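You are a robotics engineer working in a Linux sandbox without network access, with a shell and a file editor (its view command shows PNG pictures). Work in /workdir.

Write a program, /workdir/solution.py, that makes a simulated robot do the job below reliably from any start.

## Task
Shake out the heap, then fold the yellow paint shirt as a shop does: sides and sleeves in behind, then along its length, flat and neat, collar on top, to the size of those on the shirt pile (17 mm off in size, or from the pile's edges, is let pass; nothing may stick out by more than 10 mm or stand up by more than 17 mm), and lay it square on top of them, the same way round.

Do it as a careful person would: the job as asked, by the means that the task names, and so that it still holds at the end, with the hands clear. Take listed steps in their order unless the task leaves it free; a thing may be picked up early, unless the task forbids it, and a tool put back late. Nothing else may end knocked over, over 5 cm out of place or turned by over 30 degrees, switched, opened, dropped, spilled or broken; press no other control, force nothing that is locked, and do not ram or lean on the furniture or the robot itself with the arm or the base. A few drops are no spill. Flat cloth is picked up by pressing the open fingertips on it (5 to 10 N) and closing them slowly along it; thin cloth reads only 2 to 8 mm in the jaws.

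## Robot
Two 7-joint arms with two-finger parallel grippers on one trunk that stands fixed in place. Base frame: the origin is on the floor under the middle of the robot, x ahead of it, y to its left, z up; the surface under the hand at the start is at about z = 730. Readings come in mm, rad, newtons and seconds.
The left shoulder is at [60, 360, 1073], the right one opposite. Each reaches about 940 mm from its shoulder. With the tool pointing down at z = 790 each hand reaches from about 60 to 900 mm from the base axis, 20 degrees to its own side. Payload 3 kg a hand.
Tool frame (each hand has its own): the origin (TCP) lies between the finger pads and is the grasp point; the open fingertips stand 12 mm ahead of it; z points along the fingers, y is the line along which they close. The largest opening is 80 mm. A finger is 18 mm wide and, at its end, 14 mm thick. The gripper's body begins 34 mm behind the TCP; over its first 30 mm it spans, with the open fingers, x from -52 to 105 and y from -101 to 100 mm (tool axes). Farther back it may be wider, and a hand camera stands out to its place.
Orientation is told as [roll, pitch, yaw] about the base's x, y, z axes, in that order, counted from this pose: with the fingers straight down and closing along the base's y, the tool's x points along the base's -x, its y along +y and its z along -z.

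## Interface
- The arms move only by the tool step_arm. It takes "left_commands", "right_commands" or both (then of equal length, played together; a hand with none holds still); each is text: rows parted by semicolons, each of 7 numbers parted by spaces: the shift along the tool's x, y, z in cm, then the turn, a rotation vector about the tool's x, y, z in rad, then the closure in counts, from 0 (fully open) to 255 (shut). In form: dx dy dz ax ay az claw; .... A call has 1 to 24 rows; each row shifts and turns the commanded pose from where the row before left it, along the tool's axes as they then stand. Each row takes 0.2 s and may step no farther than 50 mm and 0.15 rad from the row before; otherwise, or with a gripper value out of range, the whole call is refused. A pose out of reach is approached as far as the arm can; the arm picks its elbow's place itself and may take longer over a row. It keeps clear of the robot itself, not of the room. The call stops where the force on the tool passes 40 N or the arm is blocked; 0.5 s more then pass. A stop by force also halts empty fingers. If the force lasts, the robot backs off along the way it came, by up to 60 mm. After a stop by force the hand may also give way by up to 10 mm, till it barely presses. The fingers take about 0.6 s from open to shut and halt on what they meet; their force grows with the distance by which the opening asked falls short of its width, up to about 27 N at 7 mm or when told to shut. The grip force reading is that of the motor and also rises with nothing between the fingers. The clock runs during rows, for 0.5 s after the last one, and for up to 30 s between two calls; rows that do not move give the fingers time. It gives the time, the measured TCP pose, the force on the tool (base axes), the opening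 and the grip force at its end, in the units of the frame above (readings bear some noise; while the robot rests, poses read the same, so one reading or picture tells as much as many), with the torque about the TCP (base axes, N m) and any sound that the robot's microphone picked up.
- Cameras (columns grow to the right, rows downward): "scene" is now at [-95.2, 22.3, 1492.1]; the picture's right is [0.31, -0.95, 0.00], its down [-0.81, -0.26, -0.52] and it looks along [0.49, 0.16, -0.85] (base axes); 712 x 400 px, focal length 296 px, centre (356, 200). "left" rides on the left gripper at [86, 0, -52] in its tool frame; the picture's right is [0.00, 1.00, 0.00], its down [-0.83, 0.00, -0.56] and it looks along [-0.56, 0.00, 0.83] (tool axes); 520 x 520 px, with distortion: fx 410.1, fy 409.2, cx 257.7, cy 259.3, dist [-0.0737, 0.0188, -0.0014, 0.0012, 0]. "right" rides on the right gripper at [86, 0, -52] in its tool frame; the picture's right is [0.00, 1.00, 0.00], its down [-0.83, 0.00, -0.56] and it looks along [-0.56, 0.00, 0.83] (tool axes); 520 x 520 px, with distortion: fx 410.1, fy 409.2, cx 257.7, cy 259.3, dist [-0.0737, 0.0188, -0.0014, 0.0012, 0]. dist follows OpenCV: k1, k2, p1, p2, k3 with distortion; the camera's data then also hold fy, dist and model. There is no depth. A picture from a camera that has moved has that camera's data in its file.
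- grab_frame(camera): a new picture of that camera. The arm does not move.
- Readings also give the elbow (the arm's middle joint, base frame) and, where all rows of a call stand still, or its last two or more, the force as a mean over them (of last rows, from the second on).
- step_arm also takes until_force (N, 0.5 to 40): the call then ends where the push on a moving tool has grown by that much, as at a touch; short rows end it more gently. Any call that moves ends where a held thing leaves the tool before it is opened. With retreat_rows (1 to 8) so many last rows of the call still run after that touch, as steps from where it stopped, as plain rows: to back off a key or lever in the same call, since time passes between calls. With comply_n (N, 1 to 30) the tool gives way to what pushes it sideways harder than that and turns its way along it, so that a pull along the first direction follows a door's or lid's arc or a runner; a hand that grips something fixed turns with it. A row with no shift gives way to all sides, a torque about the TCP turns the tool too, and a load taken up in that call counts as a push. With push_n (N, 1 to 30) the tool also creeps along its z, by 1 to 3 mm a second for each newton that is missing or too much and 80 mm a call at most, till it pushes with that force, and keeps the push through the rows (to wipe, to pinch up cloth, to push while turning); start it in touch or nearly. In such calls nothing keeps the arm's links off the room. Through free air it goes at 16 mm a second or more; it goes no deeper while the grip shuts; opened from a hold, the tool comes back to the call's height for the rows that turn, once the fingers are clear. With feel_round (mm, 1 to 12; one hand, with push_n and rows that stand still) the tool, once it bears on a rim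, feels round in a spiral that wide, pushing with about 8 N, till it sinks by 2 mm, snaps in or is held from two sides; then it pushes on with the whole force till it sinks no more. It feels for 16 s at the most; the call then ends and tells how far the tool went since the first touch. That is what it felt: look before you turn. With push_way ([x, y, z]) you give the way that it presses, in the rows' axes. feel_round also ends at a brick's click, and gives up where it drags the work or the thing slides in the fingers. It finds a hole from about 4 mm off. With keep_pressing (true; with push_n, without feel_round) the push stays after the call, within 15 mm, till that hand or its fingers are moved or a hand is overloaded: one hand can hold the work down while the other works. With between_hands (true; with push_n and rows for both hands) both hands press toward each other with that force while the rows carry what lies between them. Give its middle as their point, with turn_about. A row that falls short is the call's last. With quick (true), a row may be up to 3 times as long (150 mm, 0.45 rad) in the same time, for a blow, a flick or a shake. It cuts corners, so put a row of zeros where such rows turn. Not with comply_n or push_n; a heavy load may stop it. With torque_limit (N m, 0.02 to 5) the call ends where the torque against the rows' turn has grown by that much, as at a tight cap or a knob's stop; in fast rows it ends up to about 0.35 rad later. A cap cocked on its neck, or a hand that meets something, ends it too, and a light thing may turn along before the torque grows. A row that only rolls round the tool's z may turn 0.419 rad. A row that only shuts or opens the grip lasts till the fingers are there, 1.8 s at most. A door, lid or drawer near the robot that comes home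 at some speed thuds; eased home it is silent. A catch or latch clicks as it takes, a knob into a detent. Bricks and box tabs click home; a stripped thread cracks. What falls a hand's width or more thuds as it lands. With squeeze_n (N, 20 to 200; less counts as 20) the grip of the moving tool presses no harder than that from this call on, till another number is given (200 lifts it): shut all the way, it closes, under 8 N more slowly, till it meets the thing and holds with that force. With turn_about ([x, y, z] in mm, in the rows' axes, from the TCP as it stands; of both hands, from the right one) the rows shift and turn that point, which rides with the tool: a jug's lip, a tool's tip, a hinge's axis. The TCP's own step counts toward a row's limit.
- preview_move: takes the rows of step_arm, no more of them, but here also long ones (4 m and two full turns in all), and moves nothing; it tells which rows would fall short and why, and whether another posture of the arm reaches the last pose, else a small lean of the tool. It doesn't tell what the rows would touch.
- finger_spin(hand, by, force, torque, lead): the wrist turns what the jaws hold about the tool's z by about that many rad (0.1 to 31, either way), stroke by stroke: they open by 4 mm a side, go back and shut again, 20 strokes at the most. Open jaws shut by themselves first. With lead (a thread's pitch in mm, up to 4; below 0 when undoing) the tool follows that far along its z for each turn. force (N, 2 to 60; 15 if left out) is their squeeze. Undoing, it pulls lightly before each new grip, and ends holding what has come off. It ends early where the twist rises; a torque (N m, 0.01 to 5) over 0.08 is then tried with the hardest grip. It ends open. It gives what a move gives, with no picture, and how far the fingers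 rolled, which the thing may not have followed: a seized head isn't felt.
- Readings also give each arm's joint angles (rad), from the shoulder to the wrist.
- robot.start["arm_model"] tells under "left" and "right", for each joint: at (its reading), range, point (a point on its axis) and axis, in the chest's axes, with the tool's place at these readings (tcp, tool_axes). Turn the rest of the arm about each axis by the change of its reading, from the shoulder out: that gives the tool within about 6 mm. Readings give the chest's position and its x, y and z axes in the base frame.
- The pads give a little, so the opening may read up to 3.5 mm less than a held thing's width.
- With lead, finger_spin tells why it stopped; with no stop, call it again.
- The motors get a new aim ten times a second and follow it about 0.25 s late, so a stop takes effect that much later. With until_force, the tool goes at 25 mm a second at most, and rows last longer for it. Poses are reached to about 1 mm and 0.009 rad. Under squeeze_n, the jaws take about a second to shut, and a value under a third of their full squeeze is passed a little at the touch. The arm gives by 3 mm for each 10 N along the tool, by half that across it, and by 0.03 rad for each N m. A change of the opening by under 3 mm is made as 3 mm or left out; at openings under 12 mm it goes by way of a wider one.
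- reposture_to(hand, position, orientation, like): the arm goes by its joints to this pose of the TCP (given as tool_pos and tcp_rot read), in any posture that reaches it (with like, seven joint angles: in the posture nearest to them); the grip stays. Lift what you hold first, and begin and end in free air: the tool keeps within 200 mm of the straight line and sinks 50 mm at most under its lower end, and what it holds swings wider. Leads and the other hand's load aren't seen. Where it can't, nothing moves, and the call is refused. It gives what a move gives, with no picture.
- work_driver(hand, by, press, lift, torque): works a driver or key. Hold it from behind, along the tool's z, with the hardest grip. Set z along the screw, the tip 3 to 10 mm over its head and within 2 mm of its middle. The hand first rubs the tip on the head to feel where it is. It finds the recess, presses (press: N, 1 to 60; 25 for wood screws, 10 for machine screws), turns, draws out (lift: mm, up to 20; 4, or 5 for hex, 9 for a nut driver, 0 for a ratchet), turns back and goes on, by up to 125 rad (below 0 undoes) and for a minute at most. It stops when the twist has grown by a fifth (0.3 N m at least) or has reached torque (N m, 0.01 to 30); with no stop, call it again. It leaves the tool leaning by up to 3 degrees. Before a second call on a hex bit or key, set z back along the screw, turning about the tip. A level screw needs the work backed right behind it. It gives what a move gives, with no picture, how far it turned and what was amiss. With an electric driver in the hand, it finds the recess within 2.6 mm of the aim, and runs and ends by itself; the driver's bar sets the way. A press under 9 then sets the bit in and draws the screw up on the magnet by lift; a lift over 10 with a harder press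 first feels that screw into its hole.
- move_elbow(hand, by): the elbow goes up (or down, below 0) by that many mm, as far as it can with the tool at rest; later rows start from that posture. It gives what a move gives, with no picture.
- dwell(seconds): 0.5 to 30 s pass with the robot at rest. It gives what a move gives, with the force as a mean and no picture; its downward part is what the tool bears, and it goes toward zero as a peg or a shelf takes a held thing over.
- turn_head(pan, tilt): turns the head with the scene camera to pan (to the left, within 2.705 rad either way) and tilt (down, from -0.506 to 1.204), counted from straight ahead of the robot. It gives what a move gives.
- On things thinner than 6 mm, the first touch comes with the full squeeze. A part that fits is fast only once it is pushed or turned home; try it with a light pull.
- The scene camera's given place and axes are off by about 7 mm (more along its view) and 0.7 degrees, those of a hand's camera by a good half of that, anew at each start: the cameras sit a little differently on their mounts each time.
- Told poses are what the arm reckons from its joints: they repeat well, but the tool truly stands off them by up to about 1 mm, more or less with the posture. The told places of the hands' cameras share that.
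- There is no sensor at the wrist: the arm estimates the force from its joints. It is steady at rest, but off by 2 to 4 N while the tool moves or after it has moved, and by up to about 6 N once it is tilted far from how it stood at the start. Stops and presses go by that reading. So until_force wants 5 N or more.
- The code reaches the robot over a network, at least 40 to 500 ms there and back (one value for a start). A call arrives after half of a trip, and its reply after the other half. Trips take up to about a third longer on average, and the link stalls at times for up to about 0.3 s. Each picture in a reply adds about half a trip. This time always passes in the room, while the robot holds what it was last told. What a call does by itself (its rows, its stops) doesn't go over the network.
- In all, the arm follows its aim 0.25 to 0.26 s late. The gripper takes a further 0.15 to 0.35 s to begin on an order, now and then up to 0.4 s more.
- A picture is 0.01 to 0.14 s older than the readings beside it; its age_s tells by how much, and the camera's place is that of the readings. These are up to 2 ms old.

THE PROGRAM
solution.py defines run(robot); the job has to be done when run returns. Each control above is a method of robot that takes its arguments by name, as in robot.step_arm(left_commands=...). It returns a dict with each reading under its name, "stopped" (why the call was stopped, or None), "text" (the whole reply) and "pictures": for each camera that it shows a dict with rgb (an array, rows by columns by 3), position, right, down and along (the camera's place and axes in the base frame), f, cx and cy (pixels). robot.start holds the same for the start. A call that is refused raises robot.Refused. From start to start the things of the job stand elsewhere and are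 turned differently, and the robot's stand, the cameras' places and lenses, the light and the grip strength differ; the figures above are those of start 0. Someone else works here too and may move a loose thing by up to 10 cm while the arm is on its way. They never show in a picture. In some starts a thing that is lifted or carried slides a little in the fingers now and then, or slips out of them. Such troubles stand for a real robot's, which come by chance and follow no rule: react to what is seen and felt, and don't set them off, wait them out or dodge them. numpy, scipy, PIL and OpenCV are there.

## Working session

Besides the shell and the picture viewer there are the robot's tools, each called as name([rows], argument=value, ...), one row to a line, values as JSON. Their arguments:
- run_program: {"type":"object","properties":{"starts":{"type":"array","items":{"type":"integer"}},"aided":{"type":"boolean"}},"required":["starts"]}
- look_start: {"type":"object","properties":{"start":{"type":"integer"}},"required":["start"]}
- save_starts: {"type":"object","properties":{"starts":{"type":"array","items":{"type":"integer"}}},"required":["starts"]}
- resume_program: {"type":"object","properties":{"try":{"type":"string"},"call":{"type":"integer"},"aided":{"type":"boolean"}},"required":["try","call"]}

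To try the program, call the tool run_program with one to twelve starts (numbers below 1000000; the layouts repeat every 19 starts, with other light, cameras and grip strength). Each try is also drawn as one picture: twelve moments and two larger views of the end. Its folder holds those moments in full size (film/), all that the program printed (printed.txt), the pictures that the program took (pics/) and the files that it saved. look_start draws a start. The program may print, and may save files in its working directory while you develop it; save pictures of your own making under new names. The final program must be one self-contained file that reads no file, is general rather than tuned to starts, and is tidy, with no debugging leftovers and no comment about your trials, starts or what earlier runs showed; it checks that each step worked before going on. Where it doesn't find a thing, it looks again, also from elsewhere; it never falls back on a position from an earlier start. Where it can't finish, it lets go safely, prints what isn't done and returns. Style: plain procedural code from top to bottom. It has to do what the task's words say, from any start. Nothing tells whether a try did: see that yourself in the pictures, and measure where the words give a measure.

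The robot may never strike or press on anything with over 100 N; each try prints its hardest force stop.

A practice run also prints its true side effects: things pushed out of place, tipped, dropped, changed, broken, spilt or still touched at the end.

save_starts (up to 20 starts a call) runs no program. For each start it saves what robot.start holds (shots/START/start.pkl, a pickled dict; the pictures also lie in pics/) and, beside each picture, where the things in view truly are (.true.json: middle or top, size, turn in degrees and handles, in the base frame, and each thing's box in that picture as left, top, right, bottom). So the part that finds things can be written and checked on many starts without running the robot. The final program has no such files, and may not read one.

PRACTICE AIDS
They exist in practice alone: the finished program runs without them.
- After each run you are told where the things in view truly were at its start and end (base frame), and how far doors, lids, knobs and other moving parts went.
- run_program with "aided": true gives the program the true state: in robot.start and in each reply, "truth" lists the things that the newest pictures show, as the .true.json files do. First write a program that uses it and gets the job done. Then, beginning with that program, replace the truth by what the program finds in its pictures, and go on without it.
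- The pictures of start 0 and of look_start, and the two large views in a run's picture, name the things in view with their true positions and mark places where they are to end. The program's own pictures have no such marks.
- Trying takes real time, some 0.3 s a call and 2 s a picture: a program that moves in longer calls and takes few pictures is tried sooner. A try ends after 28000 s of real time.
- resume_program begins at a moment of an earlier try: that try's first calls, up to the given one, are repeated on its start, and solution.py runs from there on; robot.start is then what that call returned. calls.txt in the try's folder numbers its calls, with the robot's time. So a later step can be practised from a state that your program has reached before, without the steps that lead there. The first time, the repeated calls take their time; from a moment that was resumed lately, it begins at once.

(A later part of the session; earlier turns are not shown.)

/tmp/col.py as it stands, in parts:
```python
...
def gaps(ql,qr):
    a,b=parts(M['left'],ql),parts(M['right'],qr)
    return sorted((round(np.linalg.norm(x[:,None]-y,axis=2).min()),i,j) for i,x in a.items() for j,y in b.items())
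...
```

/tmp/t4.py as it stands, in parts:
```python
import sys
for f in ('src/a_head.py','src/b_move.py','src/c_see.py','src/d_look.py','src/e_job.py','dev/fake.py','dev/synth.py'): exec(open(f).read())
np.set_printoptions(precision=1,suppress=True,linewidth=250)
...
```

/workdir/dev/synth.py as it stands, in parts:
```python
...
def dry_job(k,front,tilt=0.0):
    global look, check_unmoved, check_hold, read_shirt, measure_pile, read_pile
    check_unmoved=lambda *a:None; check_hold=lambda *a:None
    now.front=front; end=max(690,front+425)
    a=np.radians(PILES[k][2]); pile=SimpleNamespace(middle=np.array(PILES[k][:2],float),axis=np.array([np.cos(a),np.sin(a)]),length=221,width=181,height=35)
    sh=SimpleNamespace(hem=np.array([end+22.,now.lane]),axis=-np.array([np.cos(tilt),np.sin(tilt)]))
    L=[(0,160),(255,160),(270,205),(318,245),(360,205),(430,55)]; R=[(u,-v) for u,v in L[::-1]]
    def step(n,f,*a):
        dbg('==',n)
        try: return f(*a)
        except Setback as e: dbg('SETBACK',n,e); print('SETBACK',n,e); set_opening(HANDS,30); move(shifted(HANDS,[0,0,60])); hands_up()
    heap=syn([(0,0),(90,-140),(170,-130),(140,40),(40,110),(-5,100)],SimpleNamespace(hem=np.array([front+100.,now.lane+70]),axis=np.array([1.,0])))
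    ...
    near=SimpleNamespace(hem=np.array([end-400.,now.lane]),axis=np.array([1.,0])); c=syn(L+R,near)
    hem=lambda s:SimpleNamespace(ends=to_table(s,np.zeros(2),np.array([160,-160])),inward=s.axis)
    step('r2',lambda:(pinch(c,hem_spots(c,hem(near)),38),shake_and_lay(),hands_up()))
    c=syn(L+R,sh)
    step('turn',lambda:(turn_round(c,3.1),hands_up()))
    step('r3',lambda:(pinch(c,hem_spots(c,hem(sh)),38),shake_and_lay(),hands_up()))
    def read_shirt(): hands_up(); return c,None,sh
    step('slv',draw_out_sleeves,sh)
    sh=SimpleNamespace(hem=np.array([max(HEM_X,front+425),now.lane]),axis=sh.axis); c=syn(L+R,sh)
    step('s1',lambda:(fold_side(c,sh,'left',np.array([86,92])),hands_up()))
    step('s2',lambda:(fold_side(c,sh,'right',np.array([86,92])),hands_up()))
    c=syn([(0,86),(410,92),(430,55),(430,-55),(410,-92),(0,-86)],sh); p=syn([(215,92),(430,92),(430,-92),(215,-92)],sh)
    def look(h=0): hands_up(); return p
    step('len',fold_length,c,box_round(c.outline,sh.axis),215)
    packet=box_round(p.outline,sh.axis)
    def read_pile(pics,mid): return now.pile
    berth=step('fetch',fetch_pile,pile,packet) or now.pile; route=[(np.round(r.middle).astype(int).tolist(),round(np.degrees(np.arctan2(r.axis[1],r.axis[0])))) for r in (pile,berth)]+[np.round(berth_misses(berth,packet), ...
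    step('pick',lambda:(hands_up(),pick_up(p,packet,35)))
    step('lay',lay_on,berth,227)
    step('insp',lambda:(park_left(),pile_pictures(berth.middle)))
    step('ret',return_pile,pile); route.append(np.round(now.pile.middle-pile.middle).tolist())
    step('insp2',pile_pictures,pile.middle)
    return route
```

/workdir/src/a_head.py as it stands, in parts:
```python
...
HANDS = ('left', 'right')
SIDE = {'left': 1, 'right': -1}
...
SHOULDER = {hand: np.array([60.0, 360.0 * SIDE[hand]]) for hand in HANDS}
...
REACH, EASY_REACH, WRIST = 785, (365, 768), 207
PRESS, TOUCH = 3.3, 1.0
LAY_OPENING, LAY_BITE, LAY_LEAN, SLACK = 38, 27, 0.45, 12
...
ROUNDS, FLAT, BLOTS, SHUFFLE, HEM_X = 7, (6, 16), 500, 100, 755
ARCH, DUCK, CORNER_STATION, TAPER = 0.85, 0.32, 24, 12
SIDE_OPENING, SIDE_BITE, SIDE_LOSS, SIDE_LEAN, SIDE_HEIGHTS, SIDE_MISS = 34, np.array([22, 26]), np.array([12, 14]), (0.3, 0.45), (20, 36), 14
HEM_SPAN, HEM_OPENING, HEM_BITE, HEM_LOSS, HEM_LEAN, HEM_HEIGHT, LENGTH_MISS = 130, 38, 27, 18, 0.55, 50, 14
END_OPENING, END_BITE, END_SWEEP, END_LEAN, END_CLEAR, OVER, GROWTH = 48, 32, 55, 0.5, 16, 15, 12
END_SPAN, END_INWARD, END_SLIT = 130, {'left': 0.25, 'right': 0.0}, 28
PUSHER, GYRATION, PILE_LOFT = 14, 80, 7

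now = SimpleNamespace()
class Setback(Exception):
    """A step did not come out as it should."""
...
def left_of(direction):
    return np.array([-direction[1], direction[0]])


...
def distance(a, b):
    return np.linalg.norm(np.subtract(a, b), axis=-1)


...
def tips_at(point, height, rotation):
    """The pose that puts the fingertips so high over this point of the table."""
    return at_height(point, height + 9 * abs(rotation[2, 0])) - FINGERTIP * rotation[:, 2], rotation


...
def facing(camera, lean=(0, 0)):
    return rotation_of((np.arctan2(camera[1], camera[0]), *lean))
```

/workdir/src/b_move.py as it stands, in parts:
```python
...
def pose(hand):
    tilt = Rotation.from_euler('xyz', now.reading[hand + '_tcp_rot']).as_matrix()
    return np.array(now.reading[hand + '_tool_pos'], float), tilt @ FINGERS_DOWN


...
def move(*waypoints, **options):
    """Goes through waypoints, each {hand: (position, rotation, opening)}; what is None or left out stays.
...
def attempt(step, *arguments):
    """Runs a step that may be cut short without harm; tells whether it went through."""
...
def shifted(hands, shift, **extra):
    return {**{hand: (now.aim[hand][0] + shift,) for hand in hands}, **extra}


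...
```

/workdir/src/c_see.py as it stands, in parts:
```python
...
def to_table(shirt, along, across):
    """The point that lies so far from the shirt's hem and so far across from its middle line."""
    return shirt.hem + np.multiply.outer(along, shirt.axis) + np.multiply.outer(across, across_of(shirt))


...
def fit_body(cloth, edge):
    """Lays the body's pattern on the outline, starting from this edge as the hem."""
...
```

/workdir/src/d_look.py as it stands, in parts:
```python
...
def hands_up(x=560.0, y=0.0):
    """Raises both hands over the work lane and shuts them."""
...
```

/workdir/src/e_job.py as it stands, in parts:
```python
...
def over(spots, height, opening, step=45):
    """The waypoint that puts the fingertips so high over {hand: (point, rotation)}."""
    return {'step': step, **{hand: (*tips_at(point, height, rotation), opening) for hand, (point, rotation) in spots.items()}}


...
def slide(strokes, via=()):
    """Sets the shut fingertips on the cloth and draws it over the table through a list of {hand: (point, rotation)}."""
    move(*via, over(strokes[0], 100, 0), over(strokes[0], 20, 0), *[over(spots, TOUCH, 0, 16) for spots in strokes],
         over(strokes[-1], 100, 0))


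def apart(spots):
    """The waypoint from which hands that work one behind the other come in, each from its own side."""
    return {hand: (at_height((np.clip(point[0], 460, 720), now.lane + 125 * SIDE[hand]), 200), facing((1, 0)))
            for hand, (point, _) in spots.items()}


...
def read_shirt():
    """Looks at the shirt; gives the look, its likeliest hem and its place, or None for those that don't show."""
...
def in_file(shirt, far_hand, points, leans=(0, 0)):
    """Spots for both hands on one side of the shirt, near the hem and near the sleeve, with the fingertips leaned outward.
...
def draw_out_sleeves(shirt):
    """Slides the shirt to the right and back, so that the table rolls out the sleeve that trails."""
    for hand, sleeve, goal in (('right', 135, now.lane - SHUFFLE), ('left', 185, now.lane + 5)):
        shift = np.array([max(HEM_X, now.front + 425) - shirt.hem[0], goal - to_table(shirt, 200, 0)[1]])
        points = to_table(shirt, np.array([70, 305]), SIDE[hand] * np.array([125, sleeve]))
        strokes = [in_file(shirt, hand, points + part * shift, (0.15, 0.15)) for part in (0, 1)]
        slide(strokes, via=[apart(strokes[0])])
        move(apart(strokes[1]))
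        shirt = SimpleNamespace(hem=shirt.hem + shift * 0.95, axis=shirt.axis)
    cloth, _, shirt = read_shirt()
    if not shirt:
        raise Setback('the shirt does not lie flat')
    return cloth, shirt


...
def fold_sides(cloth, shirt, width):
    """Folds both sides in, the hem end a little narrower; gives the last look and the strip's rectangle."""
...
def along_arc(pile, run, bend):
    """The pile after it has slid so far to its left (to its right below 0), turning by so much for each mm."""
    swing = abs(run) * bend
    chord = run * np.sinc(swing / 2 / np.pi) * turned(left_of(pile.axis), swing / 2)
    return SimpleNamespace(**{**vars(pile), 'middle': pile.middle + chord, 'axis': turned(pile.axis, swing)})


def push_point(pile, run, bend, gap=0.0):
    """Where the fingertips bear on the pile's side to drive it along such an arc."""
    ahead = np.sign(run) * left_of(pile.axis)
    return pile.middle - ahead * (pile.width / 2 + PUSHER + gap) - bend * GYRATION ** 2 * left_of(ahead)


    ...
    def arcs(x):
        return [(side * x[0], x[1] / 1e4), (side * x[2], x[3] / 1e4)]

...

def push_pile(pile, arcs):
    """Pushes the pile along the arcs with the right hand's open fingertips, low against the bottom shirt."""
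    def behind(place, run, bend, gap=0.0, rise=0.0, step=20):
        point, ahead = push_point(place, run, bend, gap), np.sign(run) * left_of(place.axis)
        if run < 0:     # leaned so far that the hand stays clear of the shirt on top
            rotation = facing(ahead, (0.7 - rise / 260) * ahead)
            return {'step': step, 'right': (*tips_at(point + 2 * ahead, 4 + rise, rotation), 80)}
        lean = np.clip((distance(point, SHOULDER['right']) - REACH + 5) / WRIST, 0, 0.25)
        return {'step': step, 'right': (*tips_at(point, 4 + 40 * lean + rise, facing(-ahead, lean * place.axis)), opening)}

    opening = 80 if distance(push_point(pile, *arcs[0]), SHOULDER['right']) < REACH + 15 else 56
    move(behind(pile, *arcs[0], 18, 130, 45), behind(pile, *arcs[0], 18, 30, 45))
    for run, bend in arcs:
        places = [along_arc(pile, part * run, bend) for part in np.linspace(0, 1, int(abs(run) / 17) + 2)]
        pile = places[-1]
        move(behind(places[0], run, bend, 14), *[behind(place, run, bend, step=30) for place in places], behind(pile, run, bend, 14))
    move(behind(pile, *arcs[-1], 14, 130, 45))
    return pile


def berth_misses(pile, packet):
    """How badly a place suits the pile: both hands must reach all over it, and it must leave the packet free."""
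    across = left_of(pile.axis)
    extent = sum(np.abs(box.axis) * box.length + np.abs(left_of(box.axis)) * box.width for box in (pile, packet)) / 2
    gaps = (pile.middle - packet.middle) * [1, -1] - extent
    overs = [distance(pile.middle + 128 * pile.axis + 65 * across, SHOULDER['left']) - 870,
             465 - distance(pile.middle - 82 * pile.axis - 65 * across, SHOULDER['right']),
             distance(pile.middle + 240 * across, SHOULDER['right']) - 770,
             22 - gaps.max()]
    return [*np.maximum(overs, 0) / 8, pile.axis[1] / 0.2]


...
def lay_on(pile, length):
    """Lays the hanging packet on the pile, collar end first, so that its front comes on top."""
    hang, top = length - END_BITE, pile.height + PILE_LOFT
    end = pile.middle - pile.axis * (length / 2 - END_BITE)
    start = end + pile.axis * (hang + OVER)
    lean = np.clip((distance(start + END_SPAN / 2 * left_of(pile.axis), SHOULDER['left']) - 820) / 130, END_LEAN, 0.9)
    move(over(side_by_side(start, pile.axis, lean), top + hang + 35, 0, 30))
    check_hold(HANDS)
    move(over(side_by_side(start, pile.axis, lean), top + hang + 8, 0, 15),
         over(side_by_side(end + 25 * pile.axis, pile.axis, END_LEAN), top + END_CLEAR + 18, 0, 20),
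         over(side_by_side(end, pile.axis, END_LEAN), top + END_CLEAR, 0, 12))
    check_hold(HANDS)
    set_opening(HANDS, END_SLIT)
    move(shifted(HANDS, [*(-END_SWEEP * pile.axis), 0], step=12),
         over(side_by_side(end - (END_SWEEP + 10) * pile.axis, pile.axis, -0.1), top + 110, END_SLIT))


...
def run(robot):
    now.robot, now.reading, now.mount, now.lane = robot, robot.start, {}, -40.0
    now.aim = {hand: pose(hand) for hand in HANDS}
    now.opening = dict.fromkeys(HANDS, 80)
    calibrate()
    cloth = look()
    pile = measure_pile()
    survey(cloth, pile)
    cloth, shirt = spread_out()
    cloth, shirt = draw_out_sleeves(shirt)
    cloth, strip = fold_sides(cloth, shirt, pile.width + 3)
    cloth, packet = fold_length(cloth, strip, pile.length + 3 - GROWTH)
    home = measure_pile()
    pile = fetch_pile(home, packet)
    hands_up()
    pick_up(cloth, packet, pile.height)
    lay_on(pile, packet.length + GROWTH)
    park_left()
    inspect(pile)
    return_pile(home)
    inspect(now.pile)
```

```bash
cd /workdir; python - <<'E'
def sub(s,a,b):
    assert a in s, a
    return s.replace(a,b)
def between(s,a,b,new):
    i=s.index(a); j=s.index(b,i); return s[:i]+new+s[j:]
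p='src/a_head.py'; s=open(p).read()
s=sub(s,"PRESS, TOUCH = 3.3, 1.0","PRESS, TOUCH = 3.3, 1.6")
s=sub(s,"ARCH, DUCK, CORNER_STATION, TAPER = 0.85, 0.32, 24, 12","ARCH, DUCK, CORNER_STATION, TAPER, NARROW = 0.85, 0.32, 24, 26, 7")
s=sub(s,"OVER, GROWTH = 48, 32, 55, 0.5, 16, 15, 12","OVER, SHORT = 48, 32, 55, 0.5, 16, 15, 2")
s=sub(s,"PUSHER, GYRATION, PILE_LOFT = 14, 80, 7","PUSHER, GYRATION, PILE_LOFT, END_REST, PUSH_TILT = 14, 80, 7, 18, 0.45")
s=sub(s,"HEM_LEAN, HEM_HEIGHT, LENGTH_MISS = 130,","HEM_LEAN, HEM_HEIGHT, LENGTH_MISS = 126,")
open(p,'w').write(s)
p='src/e_job.py'; s=open(p).read()
s=between(s,"    move(*via, over(strokes[0], 100, 0), over(strokes[0], 20, 0), *[","\n\ndef apart","""    move(*via, over(strokes[0], 100, 0), over(strokes[0], 16, 0))
    attempt(move, *[over(spots, TOUCH, 0, 10) for spots in strokes])
    move(shifted(HANDS, [0, 0, 100]))
""")
s=between(s,"    for hand, sleeve, goal in (('right'","    cloth, _, shirt = read_shirt()\n    if not shirt:\n        raise Setback('the shirt does not lie flat')\n    return","""    for hand, sleeve, middle_line in (('right', 135, now.lane - SHUFFLE), ('left', 185, now.lane + 5)):
        goal = SimpleNamespace(hem=np.array([max(HEM_X, now.front + 410), middle_line]), axis=np.array([-1.0, 0]))
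        marks = np.array([70, 305]), SIDE[hand] * np.array([125, sleeve])
        strokes = [in_file(place, hand, to_table(place, *marks), (0.15, 0.15)) for place in (shirt, goal)]
        slide(strokes, via=[apart(strokes[0])])
        move(apart(strokes[1]))
        if hand == 'right':
            shirt = fit_body(look(), SimpleNamespace(middle=goal.hem, inward=goal.axis))
""")
s=between(s,"def push_pile","def berth_misses",'''def push_pile(pile, arcs):
    """Pushes the pile along the arcs with the right hand's open fingertips, low against the bottom shirt."""
    tilt = PUSH_TILT if arcs[0][0] < 0 else 0.0     # on the way back the hand leans clear of the shirt on top

    def overreach(place, run, bend):
        wrist = push_point(place, run, bend) + tilt * WRIST * left_of(place.axis)
        return np.clip((distance(wrist, SHOULDER['right']) - REACH) / WRIST, 0, 0.25)

    def behind(place, run, bend, gap=0.0, rise=0.0, step=8):
        lean, rightward = overreach(place, run, bend), -left_of(place.axis)
        rotation = facing(rightward, lean * place.axis + tilt * rightward)
        return {'step': step, 'right': (*tips_at(push_point(place, run, bend, gap), 4 + 35 * lean + rise, rotation), opening)}

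    opening = 80 if overreach(pile, *arcs[0]) < 0.08 else 56
    move(behind(pile, *arcs[0], 20, 130, 45), behind(pile, *arcs[0], 20, 25, 45))
    for run, bend in arcs:
        places = [along_arc(pile, part * run, bend) for part in np.linspace(0, 1, int(abs(run) / 15) + 2)]
        move(behind(pile, run, bend, 14, step=15))
        for _ in range(3):
            if attempt(move, *[behind(place, run, bend) for place in places]):
                break
            places = places[np.argmin([distance(push_point(place, run, bend), pose('right')[0][:2]) for place in places]):]
        pile = places[-1]
        move(behind(pile, run, bend, 14, step=15))
    move(behind(pile, *arcs[-1], 22, 130, 45))
    return pile


''')
s=sub(s,"distance(pile.middle + 240 * across, SHOULDER['right']) - 770,\n             22 - gaps.max()]","distance(pile.middle + 195 * across, SHOULDER['right']) - 795,\n             np.min([55, 22] - gaps)]")
s=between(s,"    hang, top = length - END_BITE, pile.height","    start = end","""    hang, top = length + 12 - END_BITE, pile.height + PILE_LOFT
    end = pile.middle - pile.axis * (pile.length / 2 - END_REST)
""")
s=sub(s,"fold_sides(cloth, shirt, pile.width + 3)","fold_sides(cloth, shirt, pile.width - NARROW)")
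s=sub(s,"pile.length + 3 - GROWTH","pile.length - SHORT")
s=sub(s,"lay_on(pile, packet.length + GROWTH)","lay_on(pile, packet.length)")
open(p,'w').write(s)
p='dev/synth.py'; s=open(p).read()
s=s.replace("front+425","front+410",1) if False else s.replace("max(HEM_X,front+425)","max(HEM_X,front+410)")
s=s.replace("    def read_shirt(): hands_up(); return c,None,sh\n","    def read_shirt(): hands_up(); return c,None,sh\n    def look(h=0): hands_up()\n    global fit_body\n    def fit_body(c,e): return SimpleNamespace(hem=e.middle,axis=e.inward)\n").replace("berth,227","berth,222")
open(p,'w').write(s)
E
(PAR=0 python dev/t4.py > /tmp/p0.txt 2>&1 &  PAR=1 python dev/t4.py > /tmp/p1.txt 2>&1; wait); cat /tmp/p0.txt /tmp/p1.txt | sed -E 's/(len|pick|lay):G1[234][0-9]//g; s/ +/ /g' | cut -c1-200
```

```text
0 -50 t252 slv:G152 s1:G166 [([666, -536], 8), ([608, -256], 1), [0.0, 0.0, 0.0, 0.0, 0.1], [(137, 14), (149, -21)], [-0.0, -0.0]]
2 -50 t256 slv:G152 s1:G166 [([579, -509], -33), ([608, -256], 1), [0.0, 0.0, 0.0, 0.0, 0.1], [(160, 43), (100, -9)], [-0.0, 0.0]]
4 -50 t248 slv:G152 s1:G166 [([647, -500], 13), ([607, -256], 1), [0.0, 0.0, 0.0, 0.0, 0.1], [(114, -1), (134, -15)], [-0.0, 0.0]]
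SETBACK ret a move was out of reach
Traceback (most recent call last):
 File "<string>", line 14, in step
 File "<string>", line 380, in return_pile
 File "<string>", line 344, in push_pile
 File "<string>", line 65, in move
 File "<string>", line 43, in play
Setback: a move was out of reach

During handling of the above exception, another exception occurred:

Traceback (most recent call last):
 File "/workdir/dev/t4.py", line 27, in <module>
 for k in range(int(__import__('os').environ['PAR']),19,2): one(k,{1:-30,11:-30}.get(k,-50),False)
 ~~~^^^^^^^^^^^^^^^^^^^^^^^^^^^^^^^^^^^
 File "/workdir/dev/t4.py", line 18, in one
 route=dry_job(k,FR.get(k,210)-10)
 File "<string>", line 41, in dry_job
 File "<string>", line 15, in step
 File "<string>", line 65, in move
 File "<string>", line 43, in play
Setback: a move was out of reach
1 -30 t250 slv:G153 s1:G167 [([656, -439], 31), ([607, -235], 0), [0.0, 0.0, 0.0, 0.0, 0.0], [(152, -30), (61, -12)], [-0.0, -0.0]]
3 -50 t259 slv:G152 s1:G166 [([726, -529], 34), ([608, -256], 1), [0.0, 0.0, 0.0, 0.0, 0.1], [(124, -2), (179, -31)], [-0.0, -0.0]]
5 -50 t253 slv:G152 s1:G166 [([544, -453], -10), ([605, -254], 0), [0.0, 0.1, 0.0, 0.0, -0.0], [(98, -34), (112, 46)], [0.0, -0.0]]
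SETBACK ret a move was out of reach
Traceback (most recent call last):
 File "<string>", line 14, in step
 File "<string>", line 380, in return_pile
 File "<string>", line 344, in push_pile
 File "<string>", line 65, in move
 File "<string>", line 43, in play
Setback: a move was out of reach

During handling of the above exception, another exception occurred:

Traceback (most recent call last):
 File "/workdir/dev/t4.py", line 27, in <module>
 for k in range(int(__import__('os').environ['PAR']),19,2): one(k,{1:-30,11:-30}.get(k,-50),False)
 ~~~^^^^^^^^^^^^^^^^^^^^^^^^^^^^^^^^^^^
 File "/workdir/dev/t4.py", line 18, in one
 route=dry_job(k,FR.get(k,210)-10)
 File "<string>", line 41, in dry_job
 File "<string>", line 15, in step
 File "<string>", line 65, in move
 File "<string>", line 43, in play
Setback: a move was out of reach
```

```bash
cd /workdir; python dev/t4.py 6 -50 2>&1 | sed -n '/== fetch/,$p' | grep -v '^  File\|Trace' | cut -c1-170 | head -32
```

```text
== fetch
   reposture left [-0.1 -0.3  0.3  2.3  0.1  1.2 -1.4]
185.2 gap500 | r [ 747 -630  771] err0 ey-586..-469 ex158 m0.43 dq0.16 q[-1.   1.3  0.9  1.2 -1.1  1.1 -1.7]
186.3 gap720 | r [ 746 -624  746] err0 ey-584..-583 ex295 m0.40 dq0.02 q[-1.   1.3  0.9  1.2 -1.1  1.1 -1.7]
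191.8 gap720 | r [ 717 -453  746] err0 ey-584..-567 ex293 m0.41 dq0.02 q[-0.9  1.2  0.9  1.6 -1.1  1.  -1.2]
193.7 gap720 | r [ 712 -409  746] err0 ey-565..-556 ex304 m0.54 dq0.02 q[-0.9  1.2  0.9  1.7 -1.2  1.  -1.1]
194.6 gap720 | r [ 712 -423  746] err0 ey-560..-560 ex307 m0.55 dq0.02 q[-0.9  1.2  0.9  1.7 -1.2  1.  -1.1]
195.5 gap720 | r [ 715 -423  746] err0 ey-559..-559 ex308 m0.54 dq0.01 q[-0.9  1.2  0.9  1.6 -1.2  1.  -1.1]
201.0 gap583 | r [ 706 -252  746] err0 ey-557..-492 ex310 m0.53 dq0.01 q[-0.6  1.2  1.   1.7 -1.2  1.  -0.8]
202.9 gap545 | r [ 705 -208  746] err0 ey-488..-469 ex352 m0.52 dq0.01 q[-0.6  1.2  1.   1.6 -1.2  1.  -0.7]
203.8 gap557 | r [ 705 -222  746] err0 ey-477..-477 ex357 m0.52 dq0.03 q[-0.6  1.2  1.   1.6 -1.2  1.  -0.8]
205.1 gap521 | r [ 705 -230  876] err0 ey-490..-483 ex327 m0.59 dq0.07 q[-0.7  1.   1.1  1.7 -1.   1.1 -0.8]
206.8 gap411 | r [ 630 -169 1052] err0 ey-490..-469 ex233 m0.80 dq0.11 q[-1.   0.6  1.5  2.  -1.   1.1 -0.6]
208.3 gap189 | r [ 625  -32 1070] err0 ey-430..-310 ex247 m1.04 dq0.23 q[-0.1  0.7  1.1  1.5 -1.1  1.7 -0.5]
== pick
   reposture right [-1.4  0.4  1.9  2.  -0.6  1.5 -0.9]
   reposture left [-0.   0.   0.5  1.8 -0.2  1.4 -1. ]
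210.6 gap148 | l [532  18 854] err0 ey307..321 ex139 m0.83 dq0.13 q[ 0.1  0.5  0.5  2.2 -0.   0.4 -1. ] | r [ 532 -115  852] err0 ey-454..-428 ex160 m0.80 dq0.14 q[-0.6  
212.5 gap148 | l [532  18 753] err0 ey285..300 ex282 m0.81 dq0.09 q[ 0.2  0.7  0.4  2.1 -0.1  0.2 -1. ] | r [ 532 -115  751] err0 ey-424..-415 ex305 m0.83 dq0.10 q[-0.4  
213.4 gap148 | l [532  18 749] err0 ey284..284 ex315 m0.80 dq0.01 q[ 0.2  0.7  0.4  2.1 -0.1  0.2 -1. ] | r [ 532 -115  747] err0 ey-414..-414 ex337 m0.88 dq0.01 q[-0.4  
214.3 gap148 | l [532  18 746] err0 ey283..283 ex316 m0.80 dq0.01 q[ 0.2  0.7  0.4  2.1 -0.1  0.2 -1. ] | r [ 532 -115  744] err0 ey-414..-414 ex338 m0.87 dq0.01 q[-0.4  
215.2 gap148 | l [532  18 743] err0 ey282..282 ex318 m0.79 dq0.01 q[ 0.2  0.7  0.4  2.1 -0.1  0.2 -1. ] | r [ 532 -115  741] err0 ey-413..-413 ex339 m0.86 dq0.01 q[-0.4  
216.1 gap148 | l [532  18 739] err0 ey282..282 ex319 m0.79 dq0.01 q[ 0.2  0.7  0.4  2.1 -0.1  0.2 -1. ] | r [ 532 -115  737] err0 ey-412..-412 ex341 m0.86 dq0.01 q[-0.4  
217.0 gap148 | l [532  18 739] err0 ey282..282 ex319 m0.79 dq0.00 q[ 0.2  0.7  0.4  2.1 -0.1  0.2 -1. ] | r [ 532 -115  737] err0 ey-412..-412 ex341 m0.86 dq0.00 q[-0.4  
220.5 gap148 | l [ 382   18 1006] err0 ey288..328 ex19 m0.34 dq0.10 q[ 0.3 -0.3  0.6  2.7  0.3  0.3 -0.9] | r [ 382 -115 1004] err0 ey-513..-395 ex124 m0.32 dq0.28 q[-1.6
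== lay
224.2 gap147 | l [ 824  -36 1021] err0 ey260..319 ex44 m0.41 dq0.20 q[ 0.2  0.9  0.4  1.1 -0.4  0.7 -0.9] | r [ 825 -168 1019] err0 ey-501..-411 ex130 m0.38 dq0.19 q[-0.4
228.7 gap147 | l [607 -36 800] err0 ey181..265 ex267 m0.44 dq0.10 q[ 0.8  0.7 -0.3  2.  -0.7 -0.1 -0.2] | r [ 608 -169  799] err0 ey-428..-411 ex308 m0.86 dq0.07 q[-0.5  
229.6 gap147 | l [607 -36 800] err0 ey181..181 ex267 m0.44 dq0.00 q[ 0.8  0.7 -0.3  2.  -0.7 -0.1 -0.2] | r [ 608 -169  799] err0 ey-422..-422 ex310 m0.89 dq0.00 q[-0.5  
232.3 gap147 | l [549 -36 896] err0 ey152..323 ex222 m0.34 dq0.43 q[-0.1  0.6  0.8  2.  -0.2  0.7 -0.8] | r [ 549 -169  894] err0 ey-453..-417 ex258 m0.70 dq0.35 q[-0.8  
== insp
   reposture left [-0.1 -0.3  0.3  2.3  0.1  1.2 -1.4]
```

```bash
cd /workdir && wc -l src/*.py && cat src/a_head.py src/b_move.py
```

```text
   99 src/a_head.py
  107 src/b_move.py
  186 src/c_see.py
  193 src/d_look.py
  450 src/e_job.py
 1035 total
"""Shakes out the yellow shirt, folds it as a shop does and lays it on the shirt pile.

Lengths are in mm and angles in rad, in the base frame. A pose is (position, rotation matrix).
"""
from types import SimpleNamespace

import cv2
import numpy as np
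from scipy.optimize import least_squares
from scipy.spatial import cKDTree
from scipy.spatial.transform import Rotation

HANDS = ('left', 'right')
SIDE = {'left': 1, 'right': -1}
OTHER = {'left': 'right', 'right': 'left'}
SHOULDER = {hand: np.array([60.0, 360.0 * SIDE[hand]]) for hand in HANDS}
FINGERS_DOWN = np.diag([-1.0, 1.0, -1.0])
TABLE = 730.0
FINGERTIP = 12.0    # the fingertips stand this far ahead of the TCP
PLY = 3.0           # thickness of the flat shirt, front and back together

# Half of the shirt's body: (distance from the hem, distance from the middle line).
HEM_CORNER, ARMPIT, SHOULDER_SEAM, COLLAR_TIP = (0, 160), (255, 160), (388, 138), (430, 55)

CAMERA_AT, CAMERA_LOOKS = np.array([86.0, 0, -52]), np.array([-0.56, 0, 0.83])
POSTURE = {'left': [0.0, 0.0, 0.5, 1.82, -0.2, 1.4, -1.0], 'right': [-1.4, 0.45, 1.9, 1.96, -0.62, 1.5, -0.92]}
REACH, EASY_REACH, WRIST = 785, (365, 768), 207
PRESS, TOUCH = 3.3, 1.6
LAY_OPENING, LAY_BITE, LAY_LEAN, SLACK = 38, 27, 0.45, 12
SHAKE = np.array([(0, 0, 90), (0, 0, 0), (0, 0, 90), (0, 0, 0)])
ROUNDS, FLAT, BLOTS, SHUFFLE, HEM_X = 7, (6, 16), 500, 100, 755
ARCH, DUCK, CORNER_STATION, TAPER, NARROW = 0.85, 0.32, 24, 26, 7
SIDE_OPENING, SIDE_BITE, SIDE_LOSS, SIDE_LEAN, SIDE_HEIGHTS, SIDE_MISS = 34, np.array([22, 26]), np.array([12, 14]), (0.3, 0.45), (20, 36), 14
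HEM_SPAN, HEM_OPENING, HEM_BITE, HEM_LOSS, HEM_LEAN, HEM_HEIGHT, LENGTH_MISS = 126, 38, 27, 18, 0.55, 50, 14
END_OPENING, END_BITE, END_SWEEP, END_LEAN, END_CLEAR, OVER, SHORT = 48, 32, 55, 0.5, 16, 15, 2
END_SPAN, END_INWARD, END_SLIT = 130, {'left': 0.25, 'right': 0.0}, 28
PUSHER, GYRATION, PILE_LOFT, END_REST, PUSH_TILT = 14, 80, 7, 18, 0.45

now = SimpleNamespace()


class Setback(Exception):
    """A step did not come out as it should."""


# ---------------------------------------------------------------- geometry

def turn(vector):
    return Rotation.from_rotvec(vector).as_matrix()


def unit(vector):
    return np.asarray(vector, float) / np.linalg.norm(vector)


def left_of(direction):
    return np.array([-direction[1], direction[0]])


def turned(direction, angle):
    return np.cos(angle) * np.asarray(direction) + np.sin(angle) * left_of(direction)


def angle_between(first, second):
    return np.arctan2(left_of(first) @ second, np.dot(first, second))


def distance(a, b):
    return np.linalg.norm(np.subtract(a, b), axis=-1)


def at_height(point, height):
    return np.array([point[0], point[1], TABLE + height])


def rotation_of(attitude):
    """Fingers down with the camera at a heading, then the fingertips leaned toward x and y."""
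    heading, lean_x, lean_y = attitude
    return turn([lean_y, -lean_x, 0]) @ turn([0, 0, heading - np.pi]) @ FINGERS_DOWN


def tips_at(point, height, rotation):
    """The pose that puts the fingertips so high over this point of the table."""
    return at_height(point, height + 9 * abs(rotation[2, 0])) - FINGERTIP * rotation[:, 2], rotation


def attitude_of(hand, rotation):
    """The inverse of rotation_of, with the heading counted within the range of this hand's wrist."""
    fingers = rotation[:, 2]
    lean = fingers[:2] / np.sinc(np.arccos(np.clip(-fingers[2], -1, 1)) / np.pi)
    camera = turn([-lean[1], lean[0], 0]) @ rotation[:, 0]
    heading = (SIDE[hand] * np.arctan2(camera[1], camera[0]) + 0.9) % (2 * np.pi) - 0.9
    return np.array([SIDE[hand] * heading, *lean])


def facing(camera, lean=(0, 0)):
    return rotation_of((np.arctan2(camera[1], camera[0]), *lean))


# ---------------------------------------------------------------- moving

def call(control, **arguments):
    reply = getattr(now.robot, control)(**arguments)
    now.reading = {**now.reading, **reply}
    return reply


def pose(hand):
    tilt = Rotation.from_euler('xyz', now.reading[hand + '_tcp_rot']).as_matrix()
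    return np.array(now.reading[hand + '_tool_pos'], float), tilt @ FINGERS_DOWN


def follow_aim(cut_short):
    """Keeps the commanded poses in step with the robot's, which start anew after a stop."""
    for hand in HANDS:
        (aim, aim_turn), (place, place_turn) = now.aim[hand], pose(hand)
        free = place[2] > TABLE + 90 and np.linalg.norm(now.reading[hand + '_force']) < 6
        share = 1.0 if cut_short or distance(aim, place) > 15 else 0.3 if free else 0.0
        slip = Rotation.from_matrix(place_turn @ aim_turn.T).as_rotvec()
        now.aim[hand] = aim + share * (place - aim), turn(share * slip) @ aim_turn


def play(paths, **options):
    """Runs each hand through its list of (position, rotation, opening), one row each."""
    for first in range(0, len(next(iter(paths.values()))), 24):
        commands = {}
        for hand, path in paths.items():
            rows = []
            for place, rotation, opening in path[first:first + 24]:
                aim, aim_turn = now.aim[hand]
                row = *(aim_turn.T @ (place - aim) / 10), *Rotation.from_matrix(aim_turn.T @ rotation).as_rotvec()
                rows.append(' '.join(f'{value:.4f}' for value in row) + f' {round(255 * (1 - opening / 80))}')
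                now.aim[hand], now.opening[hand] = (place, rotation), opening
            commands[hand + '_commands'] = ';'.join(rows)
        reply = call('step_arm', **commands, **options)
        lag = max(distance(now.aim[hand][0], pose(hand)[0]) for hand in paths)
        fell_short = 'out of reach' in reply['text']
        follow_aim(fell_short or bool(reply['stopped']))
        if reply['stopped'] and 'as much as was asked' in reply['stopped']:
            return
        if reply['stopped'] or (fell_short and lag > 10):
            raise Setback(reply['stopped'] or 'a move was out of reach')


def move(*waypoints, **options):
    """Goes through waypoints, each {hand: (position, rotation, opening)}; what is None or left out stays.

    A waypoint's 'step' is its longest row in mm.
    """
    hands = [hand for hand in HANDS if any(hand in waypoint for waypoint in waypoints)]
    last = {hand: (*now.aim[hand], now.opening[hand]) for hand in hands}
    paths = {hand: [] for hand in hands}
    for waypoint in waypoints:
        goal = {hand: [old if new is None else new for old, new in zip(last[hand], (*waypoint.get(hand, ()), None, None, None))]
                for hand in hands}
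        swing = {hand: attitude_of(hand, goal[hand][1]) - attitude_of(hand, last[hand][1]) for hand in hands}
        rows = int(max(max(distance(goal[hand][0], last[hand][0]) / waypoint.get('step', 45),
                           np.linalg.norm(swing[hand]) / 0.125) for hand in hands)) + 1
        for hand in hands:
            place, attitude = last[hand][0], attitude_of(hand, last[hand][1])
            paths[hand] += [(place + (goal[hand][0] - place) * part, rotation_of(attitude + swing[hand] * part), goal[hand][2])
                            for part in np.arange(1, rows + 1) / rows]
        last = goal
    play(paths, **options)


def attempt(step, *arguments):
    """Runs a step that may be cut short without harm; tells whether it went through."""
    try:
        step(*arguments)
    except Setback:
        return False
    return True


def shifted(hands, shift, **extra):
    return {**{hand: (now.aim[hand][0] + shift,) for hand in hands}, **extra}


def set_opening(hands, opening):
    move({hand: (None, None, opening) for hand in hands})


def abreast(x, height, span, forward=0.0, inward=0.0):
    """Both hands side by side over the work lane, cameras outward."""
    return {hand: (at_height((x, now.lane + side * span / 2), height), facing((0, side), (forward, -side * inward)))
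            for hand, side in SIDE.items()}


def reach_lean(hand, point, closing):
    """The lean, at right angles to the closing line, that a hand needs for a far or very near point on the table."""
    outward = point - SHOULDER[hand]
    way, reach = left_of(closing) * np.sign(left_of(closing) @ outward), np.linalg.norm(outward)
    return way * np.clip((reach - np.clip(reach, *EASY_REACH)) / 200, -0.4, 0.4)


def unwind(hand, place, rotation):
    """Goes to a pose in free air by the joints, which brings elbow and wrist back to their usual posture."""
    try:
        call('reposture_to', hand=hand, position=place.tolist(), like=POSTURE[hand],
             orientation=Rotation.from_matrix(rotation @ FINGERS_DOWN).as_euler('xyz').tolist())
        now.aim[hand] = pose(hand)
    except now.robot.Refused:
        move({hand: (place, rotation)})
```

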